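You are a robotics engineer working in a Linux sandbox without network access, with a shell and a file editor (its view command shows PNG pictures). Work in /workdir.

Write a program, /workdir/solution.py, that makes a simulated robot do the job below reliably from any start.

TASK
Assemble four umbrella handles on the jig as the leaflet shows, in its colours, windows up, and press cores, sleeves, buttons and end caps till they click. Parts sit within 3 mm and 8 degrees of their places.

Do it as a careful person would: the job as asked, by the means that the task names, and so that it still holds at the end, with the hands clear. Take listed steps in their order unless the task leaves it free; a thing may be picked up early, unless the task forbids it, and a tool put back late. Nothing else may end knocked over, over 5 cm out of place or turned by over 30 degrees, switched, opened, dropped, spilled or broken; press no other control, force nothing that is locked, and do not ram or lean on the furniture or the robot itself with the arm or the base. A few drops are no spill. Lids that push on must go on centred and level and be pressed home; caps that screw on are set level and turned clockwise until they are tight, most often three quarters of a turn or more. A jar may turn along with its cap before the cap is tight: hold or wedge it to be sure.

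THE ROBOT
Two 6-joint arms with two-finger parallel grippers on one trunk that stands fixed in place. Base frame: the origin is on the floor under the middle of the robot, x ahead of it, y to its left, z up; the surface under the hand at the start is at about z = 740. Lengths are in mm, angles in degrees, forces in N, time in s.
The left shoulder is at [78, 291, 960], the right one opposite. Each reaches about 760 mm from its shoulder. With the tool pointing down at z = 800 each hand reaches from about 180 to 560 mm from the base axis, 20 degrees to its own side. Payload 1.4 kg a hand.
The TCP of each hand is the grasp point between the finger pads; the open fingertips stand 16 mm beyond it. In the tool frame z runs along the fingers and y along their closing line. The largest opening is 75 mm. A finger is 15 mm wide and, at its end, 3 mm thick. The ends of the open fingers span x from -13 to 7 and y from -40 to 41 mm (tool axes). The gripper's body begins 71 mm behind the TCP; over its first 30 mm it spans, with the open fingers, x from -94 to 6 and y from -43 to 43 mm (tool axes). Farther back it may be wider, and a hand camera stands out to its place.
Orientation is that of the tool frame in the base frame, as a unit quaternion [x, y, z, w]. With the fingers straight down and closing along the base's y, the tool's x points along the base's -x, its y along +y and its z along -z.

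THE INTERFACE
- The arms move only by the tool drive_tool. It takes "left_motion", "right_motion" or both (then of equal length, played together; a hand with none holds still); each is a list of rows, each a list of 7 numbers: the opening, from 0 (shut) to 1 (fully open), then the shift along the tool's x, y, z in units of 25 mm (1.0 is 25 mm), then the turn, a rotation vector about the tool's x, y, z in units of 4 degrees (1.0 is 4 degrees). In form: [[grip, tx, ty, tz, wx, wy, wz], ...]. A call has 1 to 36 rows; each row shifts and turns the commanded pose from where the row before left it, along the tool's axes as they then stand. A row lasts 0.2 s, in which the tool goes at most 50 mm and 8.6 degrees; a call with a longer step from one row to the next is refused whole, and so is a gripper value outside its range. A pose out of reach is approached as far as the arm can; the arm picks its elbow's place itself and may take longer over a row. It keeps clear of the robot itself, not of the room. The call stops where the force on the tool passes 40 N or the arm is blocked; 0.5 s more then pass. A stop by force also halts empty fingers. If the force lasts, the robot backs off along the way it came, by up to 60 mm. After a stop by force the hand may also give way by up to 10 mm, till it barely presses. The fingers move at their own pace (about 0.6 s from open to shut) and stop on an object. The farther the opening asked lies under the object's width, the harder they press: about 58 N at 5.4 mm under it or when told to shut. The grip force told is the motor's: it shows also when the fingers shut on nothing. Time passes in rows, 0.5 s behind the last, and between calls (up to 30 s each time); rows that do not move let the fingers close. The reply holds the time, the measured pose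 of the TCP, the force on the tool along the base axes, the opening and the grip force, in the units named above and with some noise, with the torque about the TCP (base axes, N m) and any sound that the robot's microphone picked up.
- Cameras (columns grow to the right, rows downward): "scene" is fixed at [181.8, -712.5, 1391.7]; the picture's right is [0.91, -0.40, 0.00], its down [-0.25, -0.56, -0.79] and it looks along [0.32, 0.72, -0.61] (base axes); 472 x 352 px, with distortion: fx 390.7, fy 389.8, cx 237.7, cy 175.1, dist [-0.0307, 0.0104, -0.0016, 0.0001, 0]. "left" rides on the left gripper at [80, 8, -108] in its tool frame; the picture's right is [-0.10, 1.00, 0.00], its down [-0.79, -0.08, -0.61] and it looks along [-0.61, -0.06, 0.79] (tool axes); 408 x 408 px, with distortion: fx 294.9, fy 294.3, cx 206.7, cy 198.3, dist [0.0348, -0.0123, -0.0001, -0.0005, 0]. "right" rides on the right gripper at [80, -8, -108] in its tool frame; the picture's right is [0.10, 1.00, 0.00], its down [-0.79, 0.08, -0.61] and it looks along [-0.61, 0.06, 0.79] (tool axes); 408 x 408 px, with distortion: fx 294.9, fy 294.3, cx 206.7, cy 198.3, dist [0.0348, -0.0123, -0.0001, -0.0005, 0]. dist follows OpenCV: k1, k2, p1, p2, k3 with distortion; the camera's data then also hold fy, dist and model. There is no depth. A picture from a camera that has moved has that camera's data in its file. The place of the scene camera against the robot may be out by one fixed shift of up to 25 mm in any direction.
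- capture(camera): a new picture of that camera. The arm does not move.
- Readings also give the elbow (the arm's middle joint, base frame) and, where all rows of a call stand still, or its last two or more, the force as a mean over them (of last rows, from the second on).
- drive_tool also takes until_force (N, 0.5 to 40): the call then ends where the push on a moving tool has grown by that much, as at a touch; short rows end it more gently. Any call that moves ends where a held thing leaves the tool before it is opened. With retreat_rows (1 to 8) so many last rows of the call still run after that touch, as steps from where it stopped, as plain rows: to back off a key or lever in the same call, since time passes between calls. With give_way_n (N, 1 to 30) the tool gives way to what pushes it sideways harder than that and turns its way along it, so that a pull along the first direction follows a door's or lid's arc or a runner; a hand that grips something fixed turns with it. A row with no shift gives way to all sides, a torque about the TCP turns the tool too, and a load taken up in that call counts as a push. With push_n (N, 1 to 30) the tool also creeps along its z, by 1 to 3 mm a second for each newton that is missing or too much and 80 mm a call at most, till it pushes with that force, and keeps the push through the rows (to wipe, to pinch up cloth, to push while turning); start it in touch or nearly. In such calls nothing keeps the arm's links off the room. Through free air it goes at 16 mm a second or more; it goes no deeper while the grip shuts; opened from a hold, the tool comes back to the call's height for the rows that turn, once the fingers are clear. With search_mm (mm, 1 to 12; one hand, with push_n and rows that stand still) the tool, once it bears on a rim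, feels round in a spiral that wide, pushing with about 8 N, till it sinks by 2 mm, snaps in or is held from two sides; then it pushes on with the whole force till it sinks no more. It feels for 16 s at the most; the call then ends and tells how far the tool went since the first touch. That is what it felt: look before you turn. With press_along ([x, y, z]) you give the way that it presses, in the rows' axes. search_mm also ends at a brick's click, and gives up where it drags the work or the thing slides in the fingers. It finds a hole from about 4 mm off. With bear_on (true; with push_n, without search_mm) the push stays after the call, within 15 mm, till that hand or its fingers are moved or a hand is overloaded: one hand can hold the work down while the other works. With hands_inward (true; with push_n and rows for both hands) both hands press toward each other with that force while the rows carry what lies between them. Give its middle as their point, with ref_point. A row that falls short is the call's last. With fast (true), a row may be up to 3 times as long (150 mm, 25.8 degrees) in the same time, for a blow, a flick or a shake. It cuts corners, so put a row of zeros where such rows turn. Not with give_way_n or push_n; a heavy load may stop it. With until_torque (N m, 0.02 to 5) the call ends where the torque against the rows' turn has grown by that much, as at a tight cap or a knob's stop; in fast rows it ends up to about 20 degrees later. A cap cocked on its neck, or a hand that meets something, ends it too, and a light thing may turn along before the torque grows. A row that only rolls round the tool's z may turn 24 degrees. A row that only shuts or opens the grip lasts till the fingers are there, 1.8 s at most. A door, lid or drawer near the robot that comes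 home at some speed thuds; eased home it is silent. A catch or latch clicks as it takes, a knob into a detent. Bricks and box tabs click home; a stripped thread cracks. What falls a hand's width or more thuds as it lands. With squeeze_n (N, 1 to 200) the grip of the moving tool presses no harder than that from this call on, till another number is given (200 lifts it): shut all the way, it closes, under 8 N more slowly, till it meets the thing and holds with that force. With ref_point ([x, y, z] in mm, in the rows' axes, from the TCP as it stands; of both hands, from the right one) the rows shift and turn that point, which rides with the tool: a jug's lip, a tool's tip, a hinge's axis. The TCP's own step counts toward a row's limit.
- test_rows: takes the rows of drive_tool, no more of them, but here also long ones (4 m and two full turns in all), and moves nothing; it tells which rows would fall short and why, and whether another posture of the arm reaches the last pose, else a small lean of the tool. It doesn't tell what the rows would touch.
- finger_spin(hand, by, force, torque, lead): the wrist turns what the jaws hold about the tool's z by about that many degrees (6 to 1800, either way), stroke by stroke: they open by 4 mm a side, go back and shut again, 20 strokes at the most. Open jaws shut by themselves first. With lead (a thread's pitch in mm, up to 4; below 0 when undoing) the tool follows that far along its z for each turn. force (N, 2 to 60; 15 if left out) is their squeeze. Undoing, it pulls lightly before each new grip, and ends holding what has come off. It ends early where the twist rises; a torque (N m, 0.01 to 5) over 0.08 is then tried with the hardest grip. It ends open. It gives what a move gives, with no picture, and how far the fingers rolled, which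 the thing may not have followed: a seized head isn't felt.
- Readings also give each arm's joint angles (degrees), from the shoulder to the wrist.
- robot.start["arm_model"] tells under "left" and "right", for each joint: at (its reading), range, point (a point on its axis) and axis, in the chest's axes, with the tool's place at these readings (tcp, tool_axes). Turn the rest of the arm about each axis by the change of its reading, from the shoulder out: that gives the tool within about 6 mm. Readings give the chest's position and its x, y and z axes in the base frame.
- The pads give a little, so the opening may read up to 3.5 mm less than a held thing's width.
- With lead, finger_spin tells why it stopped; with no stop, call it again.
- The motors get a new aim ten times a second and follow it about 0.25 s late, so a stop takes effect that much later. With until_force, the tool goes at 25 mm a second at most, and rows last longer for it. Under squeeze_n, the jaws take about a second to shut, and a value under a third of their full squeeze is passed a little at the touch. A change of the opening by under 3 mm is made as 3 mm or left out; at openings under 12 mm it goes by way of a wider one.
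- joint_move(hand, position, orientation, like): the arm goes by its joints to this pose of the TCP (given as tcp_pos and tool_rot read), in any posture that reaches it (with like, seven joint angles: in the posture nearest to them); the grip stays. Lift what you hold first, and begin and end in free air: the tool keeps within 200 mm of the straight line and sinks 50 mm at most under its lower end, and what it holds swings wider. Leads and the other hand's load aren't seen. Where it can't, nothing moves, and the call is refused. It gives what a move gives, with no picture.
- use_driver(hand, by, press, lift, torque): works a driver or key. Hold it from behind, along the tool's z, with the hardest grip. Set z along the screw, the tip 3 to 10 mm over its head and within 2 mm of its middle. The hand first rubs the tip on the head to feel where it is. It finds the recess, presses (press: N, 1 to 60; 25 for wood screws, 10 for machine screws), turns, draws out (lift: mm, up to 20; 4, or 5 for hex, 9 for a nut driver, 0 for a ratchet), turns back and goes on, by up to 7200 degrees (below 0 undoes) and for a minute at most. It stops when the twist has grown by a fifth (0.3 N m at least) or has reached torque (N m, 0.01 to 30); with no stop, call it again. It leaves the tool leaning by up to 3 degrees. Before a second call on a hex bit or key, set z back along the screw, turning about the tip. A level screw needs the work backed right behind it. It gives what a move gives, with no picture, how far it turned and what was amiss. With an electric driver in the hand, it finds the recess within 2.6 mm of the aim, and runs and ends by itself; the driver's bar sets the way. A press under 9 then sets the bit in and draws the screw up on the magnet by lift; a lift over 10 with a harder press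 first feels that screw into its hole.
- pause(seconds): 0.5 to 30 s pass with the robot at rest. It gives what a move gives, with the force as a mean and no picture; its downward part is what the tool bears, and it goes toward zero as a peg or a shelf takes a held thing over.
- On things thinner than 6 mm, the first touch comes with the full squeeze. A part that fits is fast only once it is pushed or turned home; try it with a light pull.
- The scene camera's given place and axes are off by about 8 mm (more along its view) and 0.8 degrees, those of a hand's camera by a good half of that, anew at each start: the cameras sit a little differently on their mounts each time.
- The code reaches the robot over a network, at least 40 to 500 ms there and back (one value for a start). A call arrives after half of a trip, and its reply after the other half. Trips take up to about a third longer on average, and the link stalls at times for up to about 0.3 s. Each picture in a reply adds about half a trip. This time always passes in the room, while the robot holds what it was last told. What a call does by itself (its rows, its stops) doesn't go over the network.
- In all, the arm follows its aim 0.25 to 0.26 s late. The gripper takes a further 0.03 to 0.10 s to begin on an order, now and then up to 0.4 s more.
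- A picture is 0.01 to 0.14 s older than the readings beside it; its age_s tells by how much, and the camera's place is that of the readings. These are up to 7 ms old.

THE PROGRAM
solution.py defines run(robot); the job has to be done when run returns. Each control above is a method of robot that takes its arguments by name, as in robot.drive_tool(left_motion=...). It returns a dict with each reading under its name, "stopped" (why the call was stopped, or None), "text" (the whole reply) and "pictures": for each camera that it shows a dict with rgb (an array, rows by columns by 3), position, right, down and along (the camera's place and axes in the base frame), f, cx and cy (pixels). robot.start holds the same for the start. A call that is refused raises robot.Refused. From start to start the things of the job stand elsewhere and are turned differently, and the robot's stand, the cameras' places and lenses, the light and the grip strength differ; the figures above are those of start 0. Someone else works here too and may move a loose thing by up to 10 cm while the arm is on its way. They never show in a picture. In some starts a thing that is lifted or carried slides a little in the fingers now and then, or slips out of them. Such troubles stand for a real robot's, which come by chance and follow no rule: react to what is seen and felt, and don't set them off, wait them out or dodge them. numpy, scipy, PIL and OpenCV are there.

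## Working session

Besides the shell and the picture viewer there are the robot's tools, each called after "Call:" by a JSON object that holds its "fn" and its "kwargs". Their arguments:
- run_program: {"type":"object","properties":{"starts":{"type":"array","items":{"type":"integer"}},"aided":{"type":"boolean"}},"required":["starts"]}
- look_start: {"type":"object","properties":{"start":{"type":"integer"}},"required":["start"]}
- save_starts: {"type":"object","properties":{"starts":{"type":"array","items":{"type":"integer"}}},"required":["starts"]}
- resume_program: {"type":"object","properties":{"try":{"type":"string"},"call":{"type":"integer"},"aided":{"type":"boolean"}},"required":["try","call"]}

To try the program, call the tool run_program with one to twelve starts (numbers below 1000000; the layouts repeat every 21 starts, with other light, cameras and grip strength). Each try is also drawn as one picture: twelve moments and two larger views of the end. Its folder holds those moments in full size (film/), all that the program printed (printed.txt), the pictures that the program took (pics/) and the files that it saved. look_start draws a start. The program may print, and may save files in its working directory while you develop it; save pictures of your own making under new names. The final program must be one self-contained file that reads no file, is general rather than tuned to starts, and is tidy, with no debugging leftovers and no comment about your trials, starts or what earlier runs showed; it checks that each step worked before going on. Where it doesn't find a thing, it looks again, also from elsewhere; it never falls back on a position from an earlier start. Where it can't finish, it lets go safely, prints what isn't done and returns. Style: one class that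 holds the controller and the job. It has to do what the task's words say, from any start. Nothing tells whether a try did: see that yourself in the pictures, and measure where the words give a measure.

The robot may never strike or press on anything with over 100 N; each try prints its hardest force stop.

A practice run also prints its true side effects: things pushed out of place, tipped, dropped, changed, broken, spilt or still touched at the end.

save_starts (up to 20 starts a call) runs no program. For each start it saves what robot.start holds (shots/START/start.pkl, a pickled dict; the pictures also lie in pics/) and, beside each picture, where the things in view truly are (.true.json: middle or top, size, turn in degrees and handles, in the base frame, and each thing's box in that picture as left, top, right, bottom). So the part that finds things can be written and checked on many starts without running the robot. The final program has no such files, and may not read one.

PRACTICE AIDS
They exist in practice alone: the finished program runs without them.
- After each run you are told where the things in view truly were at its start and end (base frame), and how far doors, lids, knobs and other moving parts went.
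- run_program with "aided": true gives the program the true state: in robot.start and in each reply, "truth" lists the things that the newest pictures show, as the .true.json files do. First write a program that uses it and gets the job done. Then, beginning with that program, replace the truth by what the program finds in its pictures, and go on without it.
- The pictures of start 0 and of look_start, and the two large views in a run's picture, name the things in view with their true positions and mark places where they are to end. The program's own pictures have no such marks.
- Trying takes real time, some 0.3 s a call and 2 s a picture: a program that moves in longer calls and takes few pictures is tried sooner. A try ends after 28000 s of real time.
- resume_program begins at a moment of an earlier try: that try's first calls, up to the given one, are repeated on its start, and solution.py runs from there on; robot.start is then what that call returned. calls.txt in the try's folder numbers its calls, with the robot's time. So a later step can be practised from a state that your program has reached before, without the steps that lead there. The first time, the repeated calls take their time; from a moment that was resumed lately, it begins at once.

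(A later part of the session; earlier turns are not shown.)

```bash
cd /workdir && wc -l src/*.py dev/ex.py && cat src/d_job.py src/e_move.py
```

```text
   120 src/a_geom.py
   390 src/b_vision.py
   216 src/c_models.py
   328 src/d_job.py
   164 src/e_move.py
   207 src/f_find.py
   136 src/g_plan.py
   333 src/h_handle.py
   112 src/i_job.py
   101 dev/ex.py
  2107 total
# ---------------------------------------------------------------------------------- the robot

HANDS = ('left', 'right')
STIFFNESS = np.array([80., 80, 80, 10, 10, 10])                     # N m per radian
FRICTION = np.array([.38, .62, .2, .65, .67, .56])                  # degrees by which a joint trails its command
LEVER_FRICTION = np.array([0, .0011, .0009, .0022, 0, 0])           # more for each mm that the tool stands out from it
BEND_FRICTION = np.array([0, .008, .0045, 0, 0, 0])                 # and for each degree that it is bent
IMBALANCE = {'left': (-.03, -.1, -.22, 0, .01, .08), 'right': (0, -.4, .02, -.02, .1, .11)}   # its lag when at ease
EASE = np.array([.13, .22, .18, .29, .29, .27])                     # so much less lag is left after a small step
KICK = np.array([.1, .4, .3, .5, .5, .5])                           # the brief extra lead that frees a joint
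FLEX = np.array([.3, .1, .07, .08, .15, .13])                       # the share of a lag that the motors don't read
FLEX_RANGE = np.array([[-.46, -1.54, -1.32, -.94, -.66, -.6], [.46, 1.43, .72, .72, .77, .66]])   # the lags that it holds for
SLACK = np.array([.14, .07, .1, .15, .15, .15])                     # what no calibration foretells, in degrees
SLACK_TRAVEL = np.array([.8, 8, 8, 8, 4, 4])                        # the travel that renews it
SCATTER = np.array([.08, .16, .2, .15, .1, .1])                    # by how much a small step misses
MOST_LAG = 27.5                                                     # beyond this the arm counts as blocked
MOST_FORCE = 42.
FEELING = .1                                                        # the pace of a move that may end in a touch
SAFE_HEIGHT = 826.
TRUNK_EDGE = np.array([161., 834])                                  # x and z of the upper front edge of the robot's stand
OFFSET, PLAY, BASE, TOOL = (slice(6 * i, 6 * i + 6) for i in range(4))
JIG = slice(48, 54)
USUAL_ERRORS = np.r_[0, .3, .3, 0, 0, 0, np.zeros(6), 2.8, 0, -.7, 0, -.53, 0, 0, 0, -2, 0, -.1, 0]
JIG_GUESS = shift(500, 70, PEG_HEIGHT)
PLATE = plain([block(-74, 0, -160, 160, -42, -33.8)])
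SWEEP = ((230, -28, 930, -12, 0), (230, 15, 930, -12, 0), (230, 45, 930, -12, 0), (370, 33, 940, 0, 0), (470, 26, 950, 18, 0),
         (470, 4, 950, 18, 0), (370, 8, 940, 0, 0), (370, -22, 940, 0, 0), (470, -18, 950, 18, 0), (435, -20, 885, 0, 90),
         (330, 0, 930, 0, 0))
ASIDES = np.array(list(product(np.arange(-4, 4.1, .25), repeat=2)))
OUTLOOKS = [turn('z', yaw) @ turn('y', -pitch) @ DOWN @ turn('z', roll)
            for yaw in range(-90, 91, 15) for pitch in range(-25, 46, 10) for roll in range(-90, 91, 45)]
CELLS = np.stack(np.meshgrid(np.arange(170, 725, 3.), np.arange(-560, 740, 3.), [TABLE + 5], indexing='ij'), -1)[:, :, 0]


def base_of(hand):
    return shift(60, 300 if hand == 'left' else -300, 920)


def around(hand, radius, bearing, height, pitch=0., roll=0.):
    """A tool pose by its distance from the arm's base, its bearing toward the arm's own side and its lean outward."""
    pose = shift(60, -300, height) @ turn('z', -bearing) @ shift(radius) @ turn('y', -pitch) @ DOWN @ turn('z', -roll)
    return pose * MIRROR[hand]


def flex(lag):
    return (FLEX - .04) * np.clip(lag, *FLEX_RANGE) + .04 * lag


def sag(joints):
    """How far the weight of the arm bends its shoulder and wrist beyond what the motors read."""
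    return np.sin(np.radians(np.cumsum(joints * (0, 1, 1, 1, 0, 0), -1))) * (0, .48, 0, .75, 0, 0)


class Assembler:
    """The controller of both arms, and the job."""

    def __init__(self, robot):
        self.robot, self.clicks, self.sweeps, self.chance = robot, 0, 0, np.random.default_rng(0)
        self.blanks, self.failures, self.wall = [], [], 605.
        self.errors, self.doubt = self.first_guess()
        self.sightings = []
        self.work, self.kinds, self.things, self.fixtures, self.arms = jig_shape(), part_kinds(), [], [], {}
        for index, hand in enumerate(HANDS):
            self.arms[hand] = Record(span=slice(24 * index, 24 * index + 24), opening=75., drag=np.zeros((2, 6)),
                                     table=np.float32([5.14, .08, .21]), held=None, grip=None, adrift=True)
        self.read(robot.start)
        for hand, arm in self.arms.items():
            arm.command = arm.anchor = arm.joints
            arm.mount = inv(forward(hand, arm.joints)[0]) @ self.camera_reading(robot.start['pictures'][hand])
            arm.camera = arm.mount

    # ------------------------------------------------------------------------------ where the hands truly are

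    @staticmethod
    def first_guess():
        """The errors of both arms and of the jig's place, and their covariance; an arm's turn the tool more than they shift it."""
        sizes = np.r_[.45, .25, .55, 2.8, 1.5, 2.4, SLACK, 1, 1, 1.8, .18, .25, .01, .4, .25, 1.5, .12, .12, .3]
        doubts = []
        for hand in HANDS:
            pose, jacobian = forward(hand, np.array([0., 35, 86, 59, 90, 0]))
            mix = np.eye(24)
            mix[12:15, OFFSET] = -pose[:3, :3] @ jacobian[:3]
            doubts.append(mix @ np.diag(sizes ** 2) @ mix.T)
        return np.r_[USUAL_ERRORS, USUAL_ERRORS, np.zeros(6)], block_diag(*doubts, spread([50, 80, .5], [.05, .05, 8]))

    def tool(self, hand, sensitivity=False):
        """The tool's true pose, as far as it is known; also its twist for each of the arm's errors, if asked."""
        arm = self.arms[hand]
        errors = self.errors[arm.span]
        links = arm.joints + errors[OFFSET] + errors[PLAY] * self.kept(hand) + sag(arm.joints) - flex(arm.command - arm.joints)
        pose, jacobian = forward(hand, links)
        pose = base_of(hand) @ twist(errors[BASE]) @ inv(base_of(hand)) @ pose @ twist(errors[TOOL])
        if sensitivity:
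            return pose, np.c_[jacobian, jacobian, adjoint(inv(pose) @ base_of(hand)), np.eye(6)]
        return pose

    def angles(self, hand, poses):
        """The angles that the motors would read, but for their flex, at true tool poses; and the room to the limits."""
        errors = self.errors[self.arms[hand].span]
        base = base_of(hand) @ twist(errors[BASE]) @ inv(base_of(hand))
        links, room = inverse(hand, inv(base) @ poses @ inv(twist(errors[TOOL])))
        return links - errors[OFFSET] - errors[PLAY] * self.kept(hand) - sag(links), room

    @property
    def jig(self):
        return JIG_GUESS @ twist(self.errors[JIG])

    def kept(self, hand):
        """The share of each joint's play that is still as it was at the hand's last picture."""
        arm = self.arms[hand]
        return np.exp(-np.maximum(np.abs(arm.joints - arm.anchor) - .08, 0) / SLACK_TRAVEL)

    def note_joints(self, hand, joints):
        """Brings what is known of an arm's play up to the joint angles of a picture."""
        arm, keep = self.arms[hand], np.ones(len(self.errors))
        arm.joints = joints
        keep[arm.span][PLAY] = self.kept(hand)
        fresh = np.zeros(len(self.errors))
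        fresh[arm.span][PLAY] = SLACK ** 2
        self.errors *= keep
        self.doubt = self.doubt * np.outer(keep, keep) + np.diag(fresh * (1 - keep ** 2))
        arm.anchor = joints

    def listen(self, reply):
        self.clicks += 'snap' in str(reply.get('heard'))
        return reply

    def read(self, reply):
        self.reply = self.listen(reply)
        for hand, arm in self.arms.items():
            joints = np.delete(reply[hand + '_joint angles'], 2)
            pose, jacobian = forward(hand, joints)
            miss = apply(inv(pose), reply[hand + '_tcp_pos'])
            arm.joints = joints + jacobian[:3].T @ np.linalg.solve(jacobian[:3] @ jacobian[:3].T + 2 * np.eye(3), miss)
            arm.gap = reply[hand + '_finger_gap']
        return reply

    # ------------------------------------------------------------------------------ looking

    @staticmethod
    def camera_reading(picture):
        axes = np.c_[picture['right'], picture['down'], picture['along']]
        return frame(Rotation.from_matrix(axes).as_matrix(), picture['position'])

    def look(self, hand):
        """A new picture from a hand's camera, with what is needed to place it later."""
        arm = self.arms[hand]
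        picture = self.listen(self.robot.capture(camera=hand))['pictures'][hand]
        self.note_joints(hand, inverse(hand, self.camera_reading(picture) @ inv(arm.mount))[0])
        view = prepare(picture, arm.table)
        view.hand, view.joints, view.command, view.gap = hand, arm.joints, arm.command, arm.gap
        self.place_view(view)
        return view

    def place_view(self, view):
        arm = self.arms[view.hand]
        now = arm.joints, arm.command
        arm.joints, arm.command = view.joints, view.command
        tool, view.sensitivity = self.tool(view.hand, True)
        arm.joints, arm.command = now
        view.pose = tool @ arm.camera
        fingers = combine([(inv(arm.camera), finger_shape(view.gap))])
        view.blockers, view.free = fingers.planes, ~cover(view, fingers.solids, 3)

    def calibrate_camera(self, hand, views):
        """Finds where the camera sits on its hand from the fingers in its pictures."""
        arm, fingers = self.arms[hand], finger_shape(views[0].gap)
        nominal = inv(arm.mount)
        doubt = adjoint(arm.mount) @ spread([3, 3, 5.5], .35) @ adjoint(arm.mount).T
        views = [sharpen(prepare(view.lens, arm.table)) for view in views]
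        pose = max((fit(view, fingers, nominal, doubt * 3, reach=24, start=shift(z=depth) @ nominal)
                    for view in views[:3] for depth in (-9, -3, 3, 9)), key=lambda result: result.support).pose
        for _ in range(2):
            results = [fit(view, fingers, pose, spread(3, 1), widths=(1.4, 1)) for view in views]
            information = sum(result.information for result in results) * 4 / len(views)
            pull = sum(result.information @ untwist(inv(pose) @ result.pose) for result in results) * 4 / len(views)
            pose = pose @ twist(np.linalg.solve(information + inv(doubt), pull + inv(doubt) @ untwist(inv(pose) @ nominal)))
        arm.camera = inv(pose)

    def balance_colours(self, hand, views):
        """Takes the commonest pale yellow on the table's plane for the table's tone in this camera."""
        grid, tones = np.array(list(product(range(230, 640, 12), range(-450, 560, 12), [TABLE]))), []
        for view in views:
            points = apply(inv(view.pose), grid)
            pixels = project(view.lens, points)
            seen = (points[:, 2] > 50) & (pixels > 0).all(1) & (pixels < view.rgb.shape[0]).all(1)
            tones.append(sample(view.tone, pixels[None])[0][seen])
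        tones = np.vstack(tones)
        tones = tones[(tones[:, 0] > -.4) & (norm(tones[:, 1:], axis=1) < .15)]
        middle = np.median(tones, axis=0)
        for _ in range(4):
            middle = np.median(tones[norm(tones[:, 1:] - middle[1:], axis=1) < .05], axis=0)
        self.arms[hand].table += middle
        for view in views:
            vars(view).update(vars(prepare(view.lens, self.arms[hand].table)))
            self.place_view(view)

    def find_jig(self, view):
        """Looks for the jig by the coloured labels on its wall; tells whether it was found."""
        self.note_joints(view.hand, view.joints)
        self.place_view(view)
        pose, slopes = self.expect_jig(view)
        doubt = slopes @ self.doubt @ slopes.T + spread(.5, .2)
        marks = []
        for y, colour, area in zip(PEGS, ('red', 'blue', 'pink', 'teal'), (60, 200, 200, 200)):
            for blob in blobs(view, patches(view, colour), PEG_HEIGHT + 14, .3 * area, 2 * area):
                if np.abs(blob.place - apply(self.jig, (0, y, 0))).max() < 170:
                    marks.append(((9.2, y, 14), blob.pixel, blob.place))
        pairs = [(a, b) for a, b in product(marks, marks)
                 if a[0][1] > b[0][1] and norm((a[2] - b[2]) / (a[0][1] - b[0][1]) - (0, 1, 0)) < .4]
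        best, sharp = None, sharpen(view)
        for group in sorted(pairs, key=lambda pair: pair[1][0][1] - pair[0][0][1])[:8] + [(mark,) for mark in marks[:6]]:
            points, pixels = (np.array([mark[i] for mark in group]) for i in (0, 1))
            for roll in (0, -4, 4):
                start = pin(view, pose @ turn('x', roll), doubt, points, pixels)
                result = fit(sharp, self.work, pose, 2 * doubt, reach=5, widths=(5, 4, 3, 2, 1.4, 1, 1), start=start)
                if result.support > 80 and (best is None or result.quality > best.quality):
                    best = result
            if best and best.quality > .72:
                break
        self.last = best
        if best is None or best.quality < .58:
            return False
        self.learn(view, best)
        return True

    def expect_jig(self, view):
        """Where the jig should be in a view, and how that depends on the errors."""
        pose = inv(view.pose) @ self.jig
        slopes = np.zeros((6, len(self.errors)))
        slopes[:, self.arms[view.hand].span] = -adjoint(inv(self.arms[view.hand].camera @ pose)) @ view.sensitivity
        slopes[:, JIG] = np.eye(6)
        return pose, slopes

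    def learn(self, view, result):
        """Corrects the arm's errors and the jig's place by a fit of the jig; a surprise is put down to the joints' play."""
        noise = inv(result.information + 1e-4 * np.eye(6)) + spread(.1, .03)
        if self.sightings is not None:
            self.sightings.append((view, result.pose, noise))
            self.solve_errors()
        else:
            pose, slopes = self.expect_jig(view)
            miss, play = untwist(inv(pose) @ result.pose), np.zeros(len(self.errors))
            play[self.arms[view.hand].span][PLAY] = SLACK ** 2
            self.doubt += np.diag(play) * np.clip(miss @ inv(slopes @ self.doubt @ slopes.T + noise) @ miss / 12 - 1, 0, 4)
            gain = self.doubt @ slopes.T @ inv(slopes @ self.doubt @ slopes.T + noise)
            self.errors = self.errors + gain @ miss
            self.doubt = self.doubt - gain @ slopes @ self.doubt
            self.doubt = (self.doubt + self.doubt.T) / 2
        self.place_view(view)

    def solve_errors(self):
        """Works the errors out anew from all the sightings of the jig so far, with little weight on odd ones."""
        usual, doubt = self.first_guess()
        for stage in range(5):
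            information = inv(doubt)
            pull = information @ (usual - self.errors)
            for view, seen, noise in self.sightings:
                self.place_view(view)
                pose, slopes = self.expect_jig(view)
                miss, play = untwist(inv(pose) @ seen), slopes[:, self.arms[view.hand].span][:, PLAY]
                weight = inv(noise + play @ np.diag(SLACK ** 2) @ play.T)
                weight /= 1 + (stage > 1) * miss @ weight @ miss / 24
                play[:] = 0
                information = information + slopes.T @ weight @ slopes
                pull = pull + slopes.T @ weight @ miss
            self.doubt = inv(information)
            self.errors = self.errors + self.doubt @ pull

    def sight_jig(self, view, blockers=None):
        """Measures the jig in a view and learns from it; tells whether that worked."""
        pose, slopes = self.expect_jig(view)
        doubt = slopes @ self.doubt @ slopes.T * 3 + spread(.3, .1)
        edges = visible(view, pose, self.work, blockers)[0]
        if len(edges) < 60:
            return False
        jacobian = outline(view, pose, edges)[2]
        reach = min(40., 1.5 * np.sqrt(np.percentile(np.einsum('ij,jk,ik->i', jacobian, doubt, jacobian), 80)))
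        result = fit(sharpen(view), self.work, pose, doubt, blockers, reach, (5, 4, 3, 2, 1.4, 1) if reach > 12 else (2.5, 2, 1.4, 1))
        self.last = result
        if result.quality < (.55 if reach > 12 else .4):
            return False
        self.learn(view, result)
        return True

    # ------------------------------------------------------------------------------ motors

    def rows(self, hand, commands):
        """The rows of drive_tool that take an arm's command through (joint angles, pace) pairs."""
        arm, rows = self.arms[hand], []
        pose = forward(hand, arm.command)[0]
        for goal, pace in commands:
            for count in range(1, 200):
                poses = [pose] + [forward(hand, q)[0] for q in np.linspace(arm.command, goal, count + 1)[1:]]
                steps = np.array([untwist(inv(a) @ b) for a, b in zip(poses, poses[1:])]) / [25, 25, 25, 4, 4, 4]
                if norm(steps.reshape(-1, 3), axis=1).max() < 1.95 * pace:
                    break
            rows += [[arm.opening / 75, *step] for step in steps.tolist()]
            pose, arm.command = poses[-1], np.array(goal)
        return rows

    def drive(self, commands, rest=0, **options):
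        """Plays joint commands, given for each hand that moves; tells why it stopped, if it did."""
        rows = {hand: self.rows(hand, goals) for hand, goals in commands.items()}
        count = max(map(len, rows.values())) + rest
        for hand in rows:
            rows[hand] += [[self.arms[hand].opening / 75] + [0.] * 6] * (count - len(rows[hand]))
        for first in range(0, count, 36):
            motions = {hand + '_motion': rows[hand][first:first + 36] for hand in rows}
            reply = self.read(self.robot.drive_tool(**motions, **options))
            if reply['stopped'] or 'out of reach' in reply['text']:
                return self.note_stop(reply)
        return None

    def note_stop(self, reply):
        """A stop leaves both arms commanded to about where they are; gives its reason."""
        for arm in self.arms.values():
            arm.command, arm.adrift = arm.joints.copy(), True
        return reply['stopped'] or 'out of reach'

    def take_command(self, hand, joints):
        """Goes to joint angles in free air, which also makes them the known command."""
        arm, pose = self.arms[hand], forward(hand, joints)[0]
        quaternion = Rotation.from_matrix(pose[:3, :3]).as_quat()
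        reply = self.read(self.robot.joint_move(hand=hand, position=pose[:3, 3].tolist(), orientation=quaternion.tolist()))
        arm.command, arm.adrift = np.array(joints), False
        if reply['stopped']:
            self.note_stop(reply)

    def links(self, hand):
        arm = self.arms[hand]
        return arm.joints - flex(arm.command - arm.joints)

    def strain(self, hand, joints, force):
        """How far the commands have to lead the joints for the tool to push with a force (base axes), or with each of some."""
        pose, jacobian = forward(hand, joints + self.errors[self.arms[hand].span][OFFSET])
        return np.degrees(np.degrees(force @ pose[:3, :3] @ jacobian[:3]) / 1000 / STIFFNESS)

    def friction(self, hand, way=0.):
        """How far the joints trail their commands while they turn one way (1) or the other (-1), or are at ease (0)."""
        arm = self.arms[hand]
        pose, jacobian = forward(hand, arm.joints)
        levers = -np.degrees(pose[2, :3] @ jacobian[:3])
        size = FRICTION + LEVER_FRICTION * levers + BEND_FRICTION * arm.joints + arm.drag[1]
        return IMBALANCE[hand] + arm.drag[0] + way * size

    def note_lag(self, hand, way, excess):
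        """Learns from the joints that have just turned and trailed by so much more than foreseen."""
        arm, excess = self.arms[hand], np.clip(excess, -.5, .5) * way
        arm.drag = np.clip(arm.drag + [.22 * excess * way, .1 * excess], [[-.6], [-.3]], [[.6], [.3]])

    def steer(self, hand, goals, pace=1., **options):
        """Takes the links through joint angles: each command leads by the friction of the way its joint goes."""
        now, commands, way = self.links(hand), [], np.zeros(6)
        low, easy, high = self.friction(hand, np.array([[-1], [0], [1]]))
        lead = np.clip(self.arms[hand].command - now, low, high)
        for goal in goals:
            way = np.sign(goal - now) * (np.abs(goal - now) > .04)
            lag = easy + way * (high - easy) * (1 if pace < .5 else .6)
            fresh = np.where(way, lag + flex(lag), lead)
            if pace < .5 and np.abs(fresh - lead).max() > .4:
                commands.append((now + .85 * fresh + .15 * lead, 1.))
            now, lead = np.where(way, goal, now), fresh
            commands.append((now + lead, pace))
        if self.drive({hand: commands}, 1, **options):
            raise RuntimeError('the arm met something on its way')
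        if FEELING < pace < .5:
            self.note_lag(hand, way, now - self.links(hand))

    def step(self, hand, steps):
        """Turns some links by a little."""
        arm, start, way = self.arms[hand], self.links(hand), np.sign(steps)
        lag = self.friction(hand, way) - way * EASE
        lag += .18 * np.clip(start + steps + flex(lag) - arm.joints, -1, 1)
        lag = np.where(way, lag, np.clip(arm.command - arm.joints, *self.friction(hand, np.array([[-.55], [.55]]))))
        command = start + steps + flex(lag) + lag
        if self.drive({hand: [(command + way * KICK, 1.), (command, 1.)]}):
            raise RuntimeError('the arm met something on its way')
        self.note_lag(hand, way, start + steps - self.links(hand))

    def route(self, hand, poses, step=12.):
        """The joint angles along straight lines from where the tool is through these poses."""
        points = [self.tool(hand)]
        for goal in poses:
            start = points[-1]
            way = untwist(inv(start) @ goal)
            count = int(max(norm(way[:3]), 3 * norm(way[3:])) / step + .99)
            points += [start @ twist(way * (i + 1) / count) for i in range(count)]
        goals, room = self.angles(hand, np.array(points[1:] or points))
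        if room.min() < -8:
            raise RuntimeError('a pose is out of reach')
        return goals

    def move(self, hand, poses, pace=1., **options):
        """Moves the tool along straight lines."""
        self.steer(hand, self.route(hand, poses, 45 * pace), pace, **options)

    def lowest(self, hand, pose):
        arm = self.arms[hand]
        points = [hand_points(arm.gap)] + ([apply(arm.grip, solid) for solid in arm.held.kind.shape.solids] if arm.held else [])
        return apply(pose, np.vstack(points))[:, 2].min()

    def above(self, hand, pose):
        """The pose raised over everything on the table, and drawn in as far as the arm's reach asks."""
        pose = shift(z=max(0, SAFE_HEIGHT - self.lowest(hand, pose))) @ pose
        inward = unit((base_of(hand) - pose)[:3, 3] * (1, 1, 0))
        poses = np.array([shift(*inward * length) @ pose for length in range(0, 61, 5)])
        return poses[np.argmax(np.minimum(self.angles(hand, poses)[1], 0))]

    def travel(self, hand, goal):
        """Goes to a pose over the top of everything on the table, and well round the shoulder."""
        up, over = self.above(hand, self.tool(hand)), self.above(hand, goal)
        radials = [(pose @ (0, 0, -108, 1) - base_of(hand)[:, 3])[:3] * (1, 1, 0) for pose in (up, over)]
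        first, last = (shift(*unit(radial) * max(0, 205 - norm(radial))) @ pose for radial, pose in zip(radials, (up, over)))
        poses, ends = [up, first], self.angles(hand, np.array([first, last]))[0]
        self.arms[hand].drag[0] /= 2
        if self.arms[hand].adrift:
            self.move(hand, poses, .5)
            poses = []
            with suppress(self.robot.Refused):
                self.take_command(hand, ends[0])
        count = int(np.abs(ends[1] - ends[0]).max() / 7) + 1
        for part in np.arange(1, count) / count:
            pose = first @ inv(forward(hand, ends[0])[0]) @ forward(hand, ends[0] + part * (ends[1] - ends[0]))[0]
            pose[2, 3] += max(up[2, 3] + part * (over[2, 3] - up[2, 3]) - pose[2, 3], SAFE_HEIGHT - self.lowest(hand, pose))
            poses.append(pose)
        self.move(hand, poses + [last, over, goal])

    def park(self, hand):
        if norm((self.tool(hand) - around(hand, 260, 25, 950))[:3, 3]) > 40:
            self.travel(hand, around(hand, 260, 25, 950))

    def make_room(self, hand):
        self.park(HANDS[hand == 'left'])

    def settle(self, hand, goal, tolerance, point=np.eye(4), tries=6):
        """Brings a frame that rides with the tool to a goal, moving only the joints that help; gives the miss."""
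        arm, tolerance = self.arms[hand], np.array(tolerance, float)
        for attempt in range(tries + 1):
            miss = untwist(inv(self.tool(hand) @ point) @ goal) / tolerance
            if norm(miss) < 1 or attempt == tries:
                return norm(miss)
            jacobian = adjoint(inv(point)) @ forward(hand, arm.joints)[1] / tolerance[:, None]
            options = []
            for chosen in np.array(list(product((0, 1), repeat=6))[1:]):
                slopes = jacobian * chosen
                steps = np.linalg.solve(slopes.T @ slopes + .05 * np.eye(6), slopes.T @ miss) * chosen
                options.append((norm(miss - slopes @ steps) ** 2 + .4 * norm(slopes * SCATTER) ** 2, steps))
            self.step(hand, min(options, key=lambda option: option[0])[1])

    def strongest(self, hand, joints, axes, slant):
        """The greatest push along the first of three axes, if it may slant by so much to spare the wrist."""
        angles = np.radians(np.arange(0, 360, 15))
        ways = np.c_[np.ones(len(angles)), slant * np.sin(angles), slant * np.cos(angles)] @ axes
        forces = ways * MOST_LAG / np.abs(self.strain(hand, joints, ways)).max(1, keepdims=True)
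        force = forces[np.argmax(forces @ axes[0])]
        return force * min(1, MOST_FORCE / norm(force))

    def neutral(self, hand):
        """The command that holds the arm where it is, with no push."""
        return self.links(hand) + self.friction(hand)

    def nudge(self, hand, axes, along, across):
        """Pushes lightly along the first of three axes while a side force goes round, so that an edge slips in."""
        joints = self.arms[hand].joints
        pose, jacobian = forward(hand, joints)
        steps = np.linalg.solve(jacobian, np.r_[axes[0] @ pose[:3, :3], 0, 0, 0])
        command = self.links(hand) + self.friction(hand, np.clip(steps / .05, -.8, .8) * (STIFFNESS > 50))
        forces = [(along, across * np.sin(a), across * np.cos(a)) for a in np.radians(np.arange(0, 361, 45))] + [(along, 0, 0)]
        self.drive({hand: [(command + self.strain(hand, joints, force @ axes), .5) for force in forces]})

    def press(self, hand, axes):
        """Pushes ever harder along the first of three axes till the part clicks; tells whether it did.

        At the wrist's limit the push slants, and the big joints are rocked to free them of their friction.
        """
        joints, start, command, clicks = self.arms[hand].joints, self.tool(hand), self.neutral(hand), self.clicks
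        straight, *slanted = (self.strongest(hand, joints, axes, slant) for slant in (0, .15, .3, .45))
        rocks = np.vstack([np.zeros(6), np.kron(np.eye(6)[:3], [[1], [-1]]) * FRICTION * 2, np.zeros(6)])
        steps = [(straight * size / norm(straight), rocks[:1]) for size in np.r_[4, np.arange(10, norm(straight) - 1, 4)]]
        for force, leads in steps + [(force, rocks) for force in [straight] + slanted]:
            stop = self.drive({hand: [(command + self.strain(hand, joints, force) + lead, .6) for lead in leads]})
            self.force = axes @ force
            if stop or self.clicks > clicks or norm(self.tool(hand)[:3, 3] - start[:3, 3]) > 16:
                break
        self.drive({hand: [(self.neutral(hand), 1.)]})
        return self.clicks > clicks

    def set_fingers(self, hand, opening, **options):
        self.arms[hand].opening = opening
        self.drive({hand: []}, 1, **options)
        return self.arms[hand].gap
```

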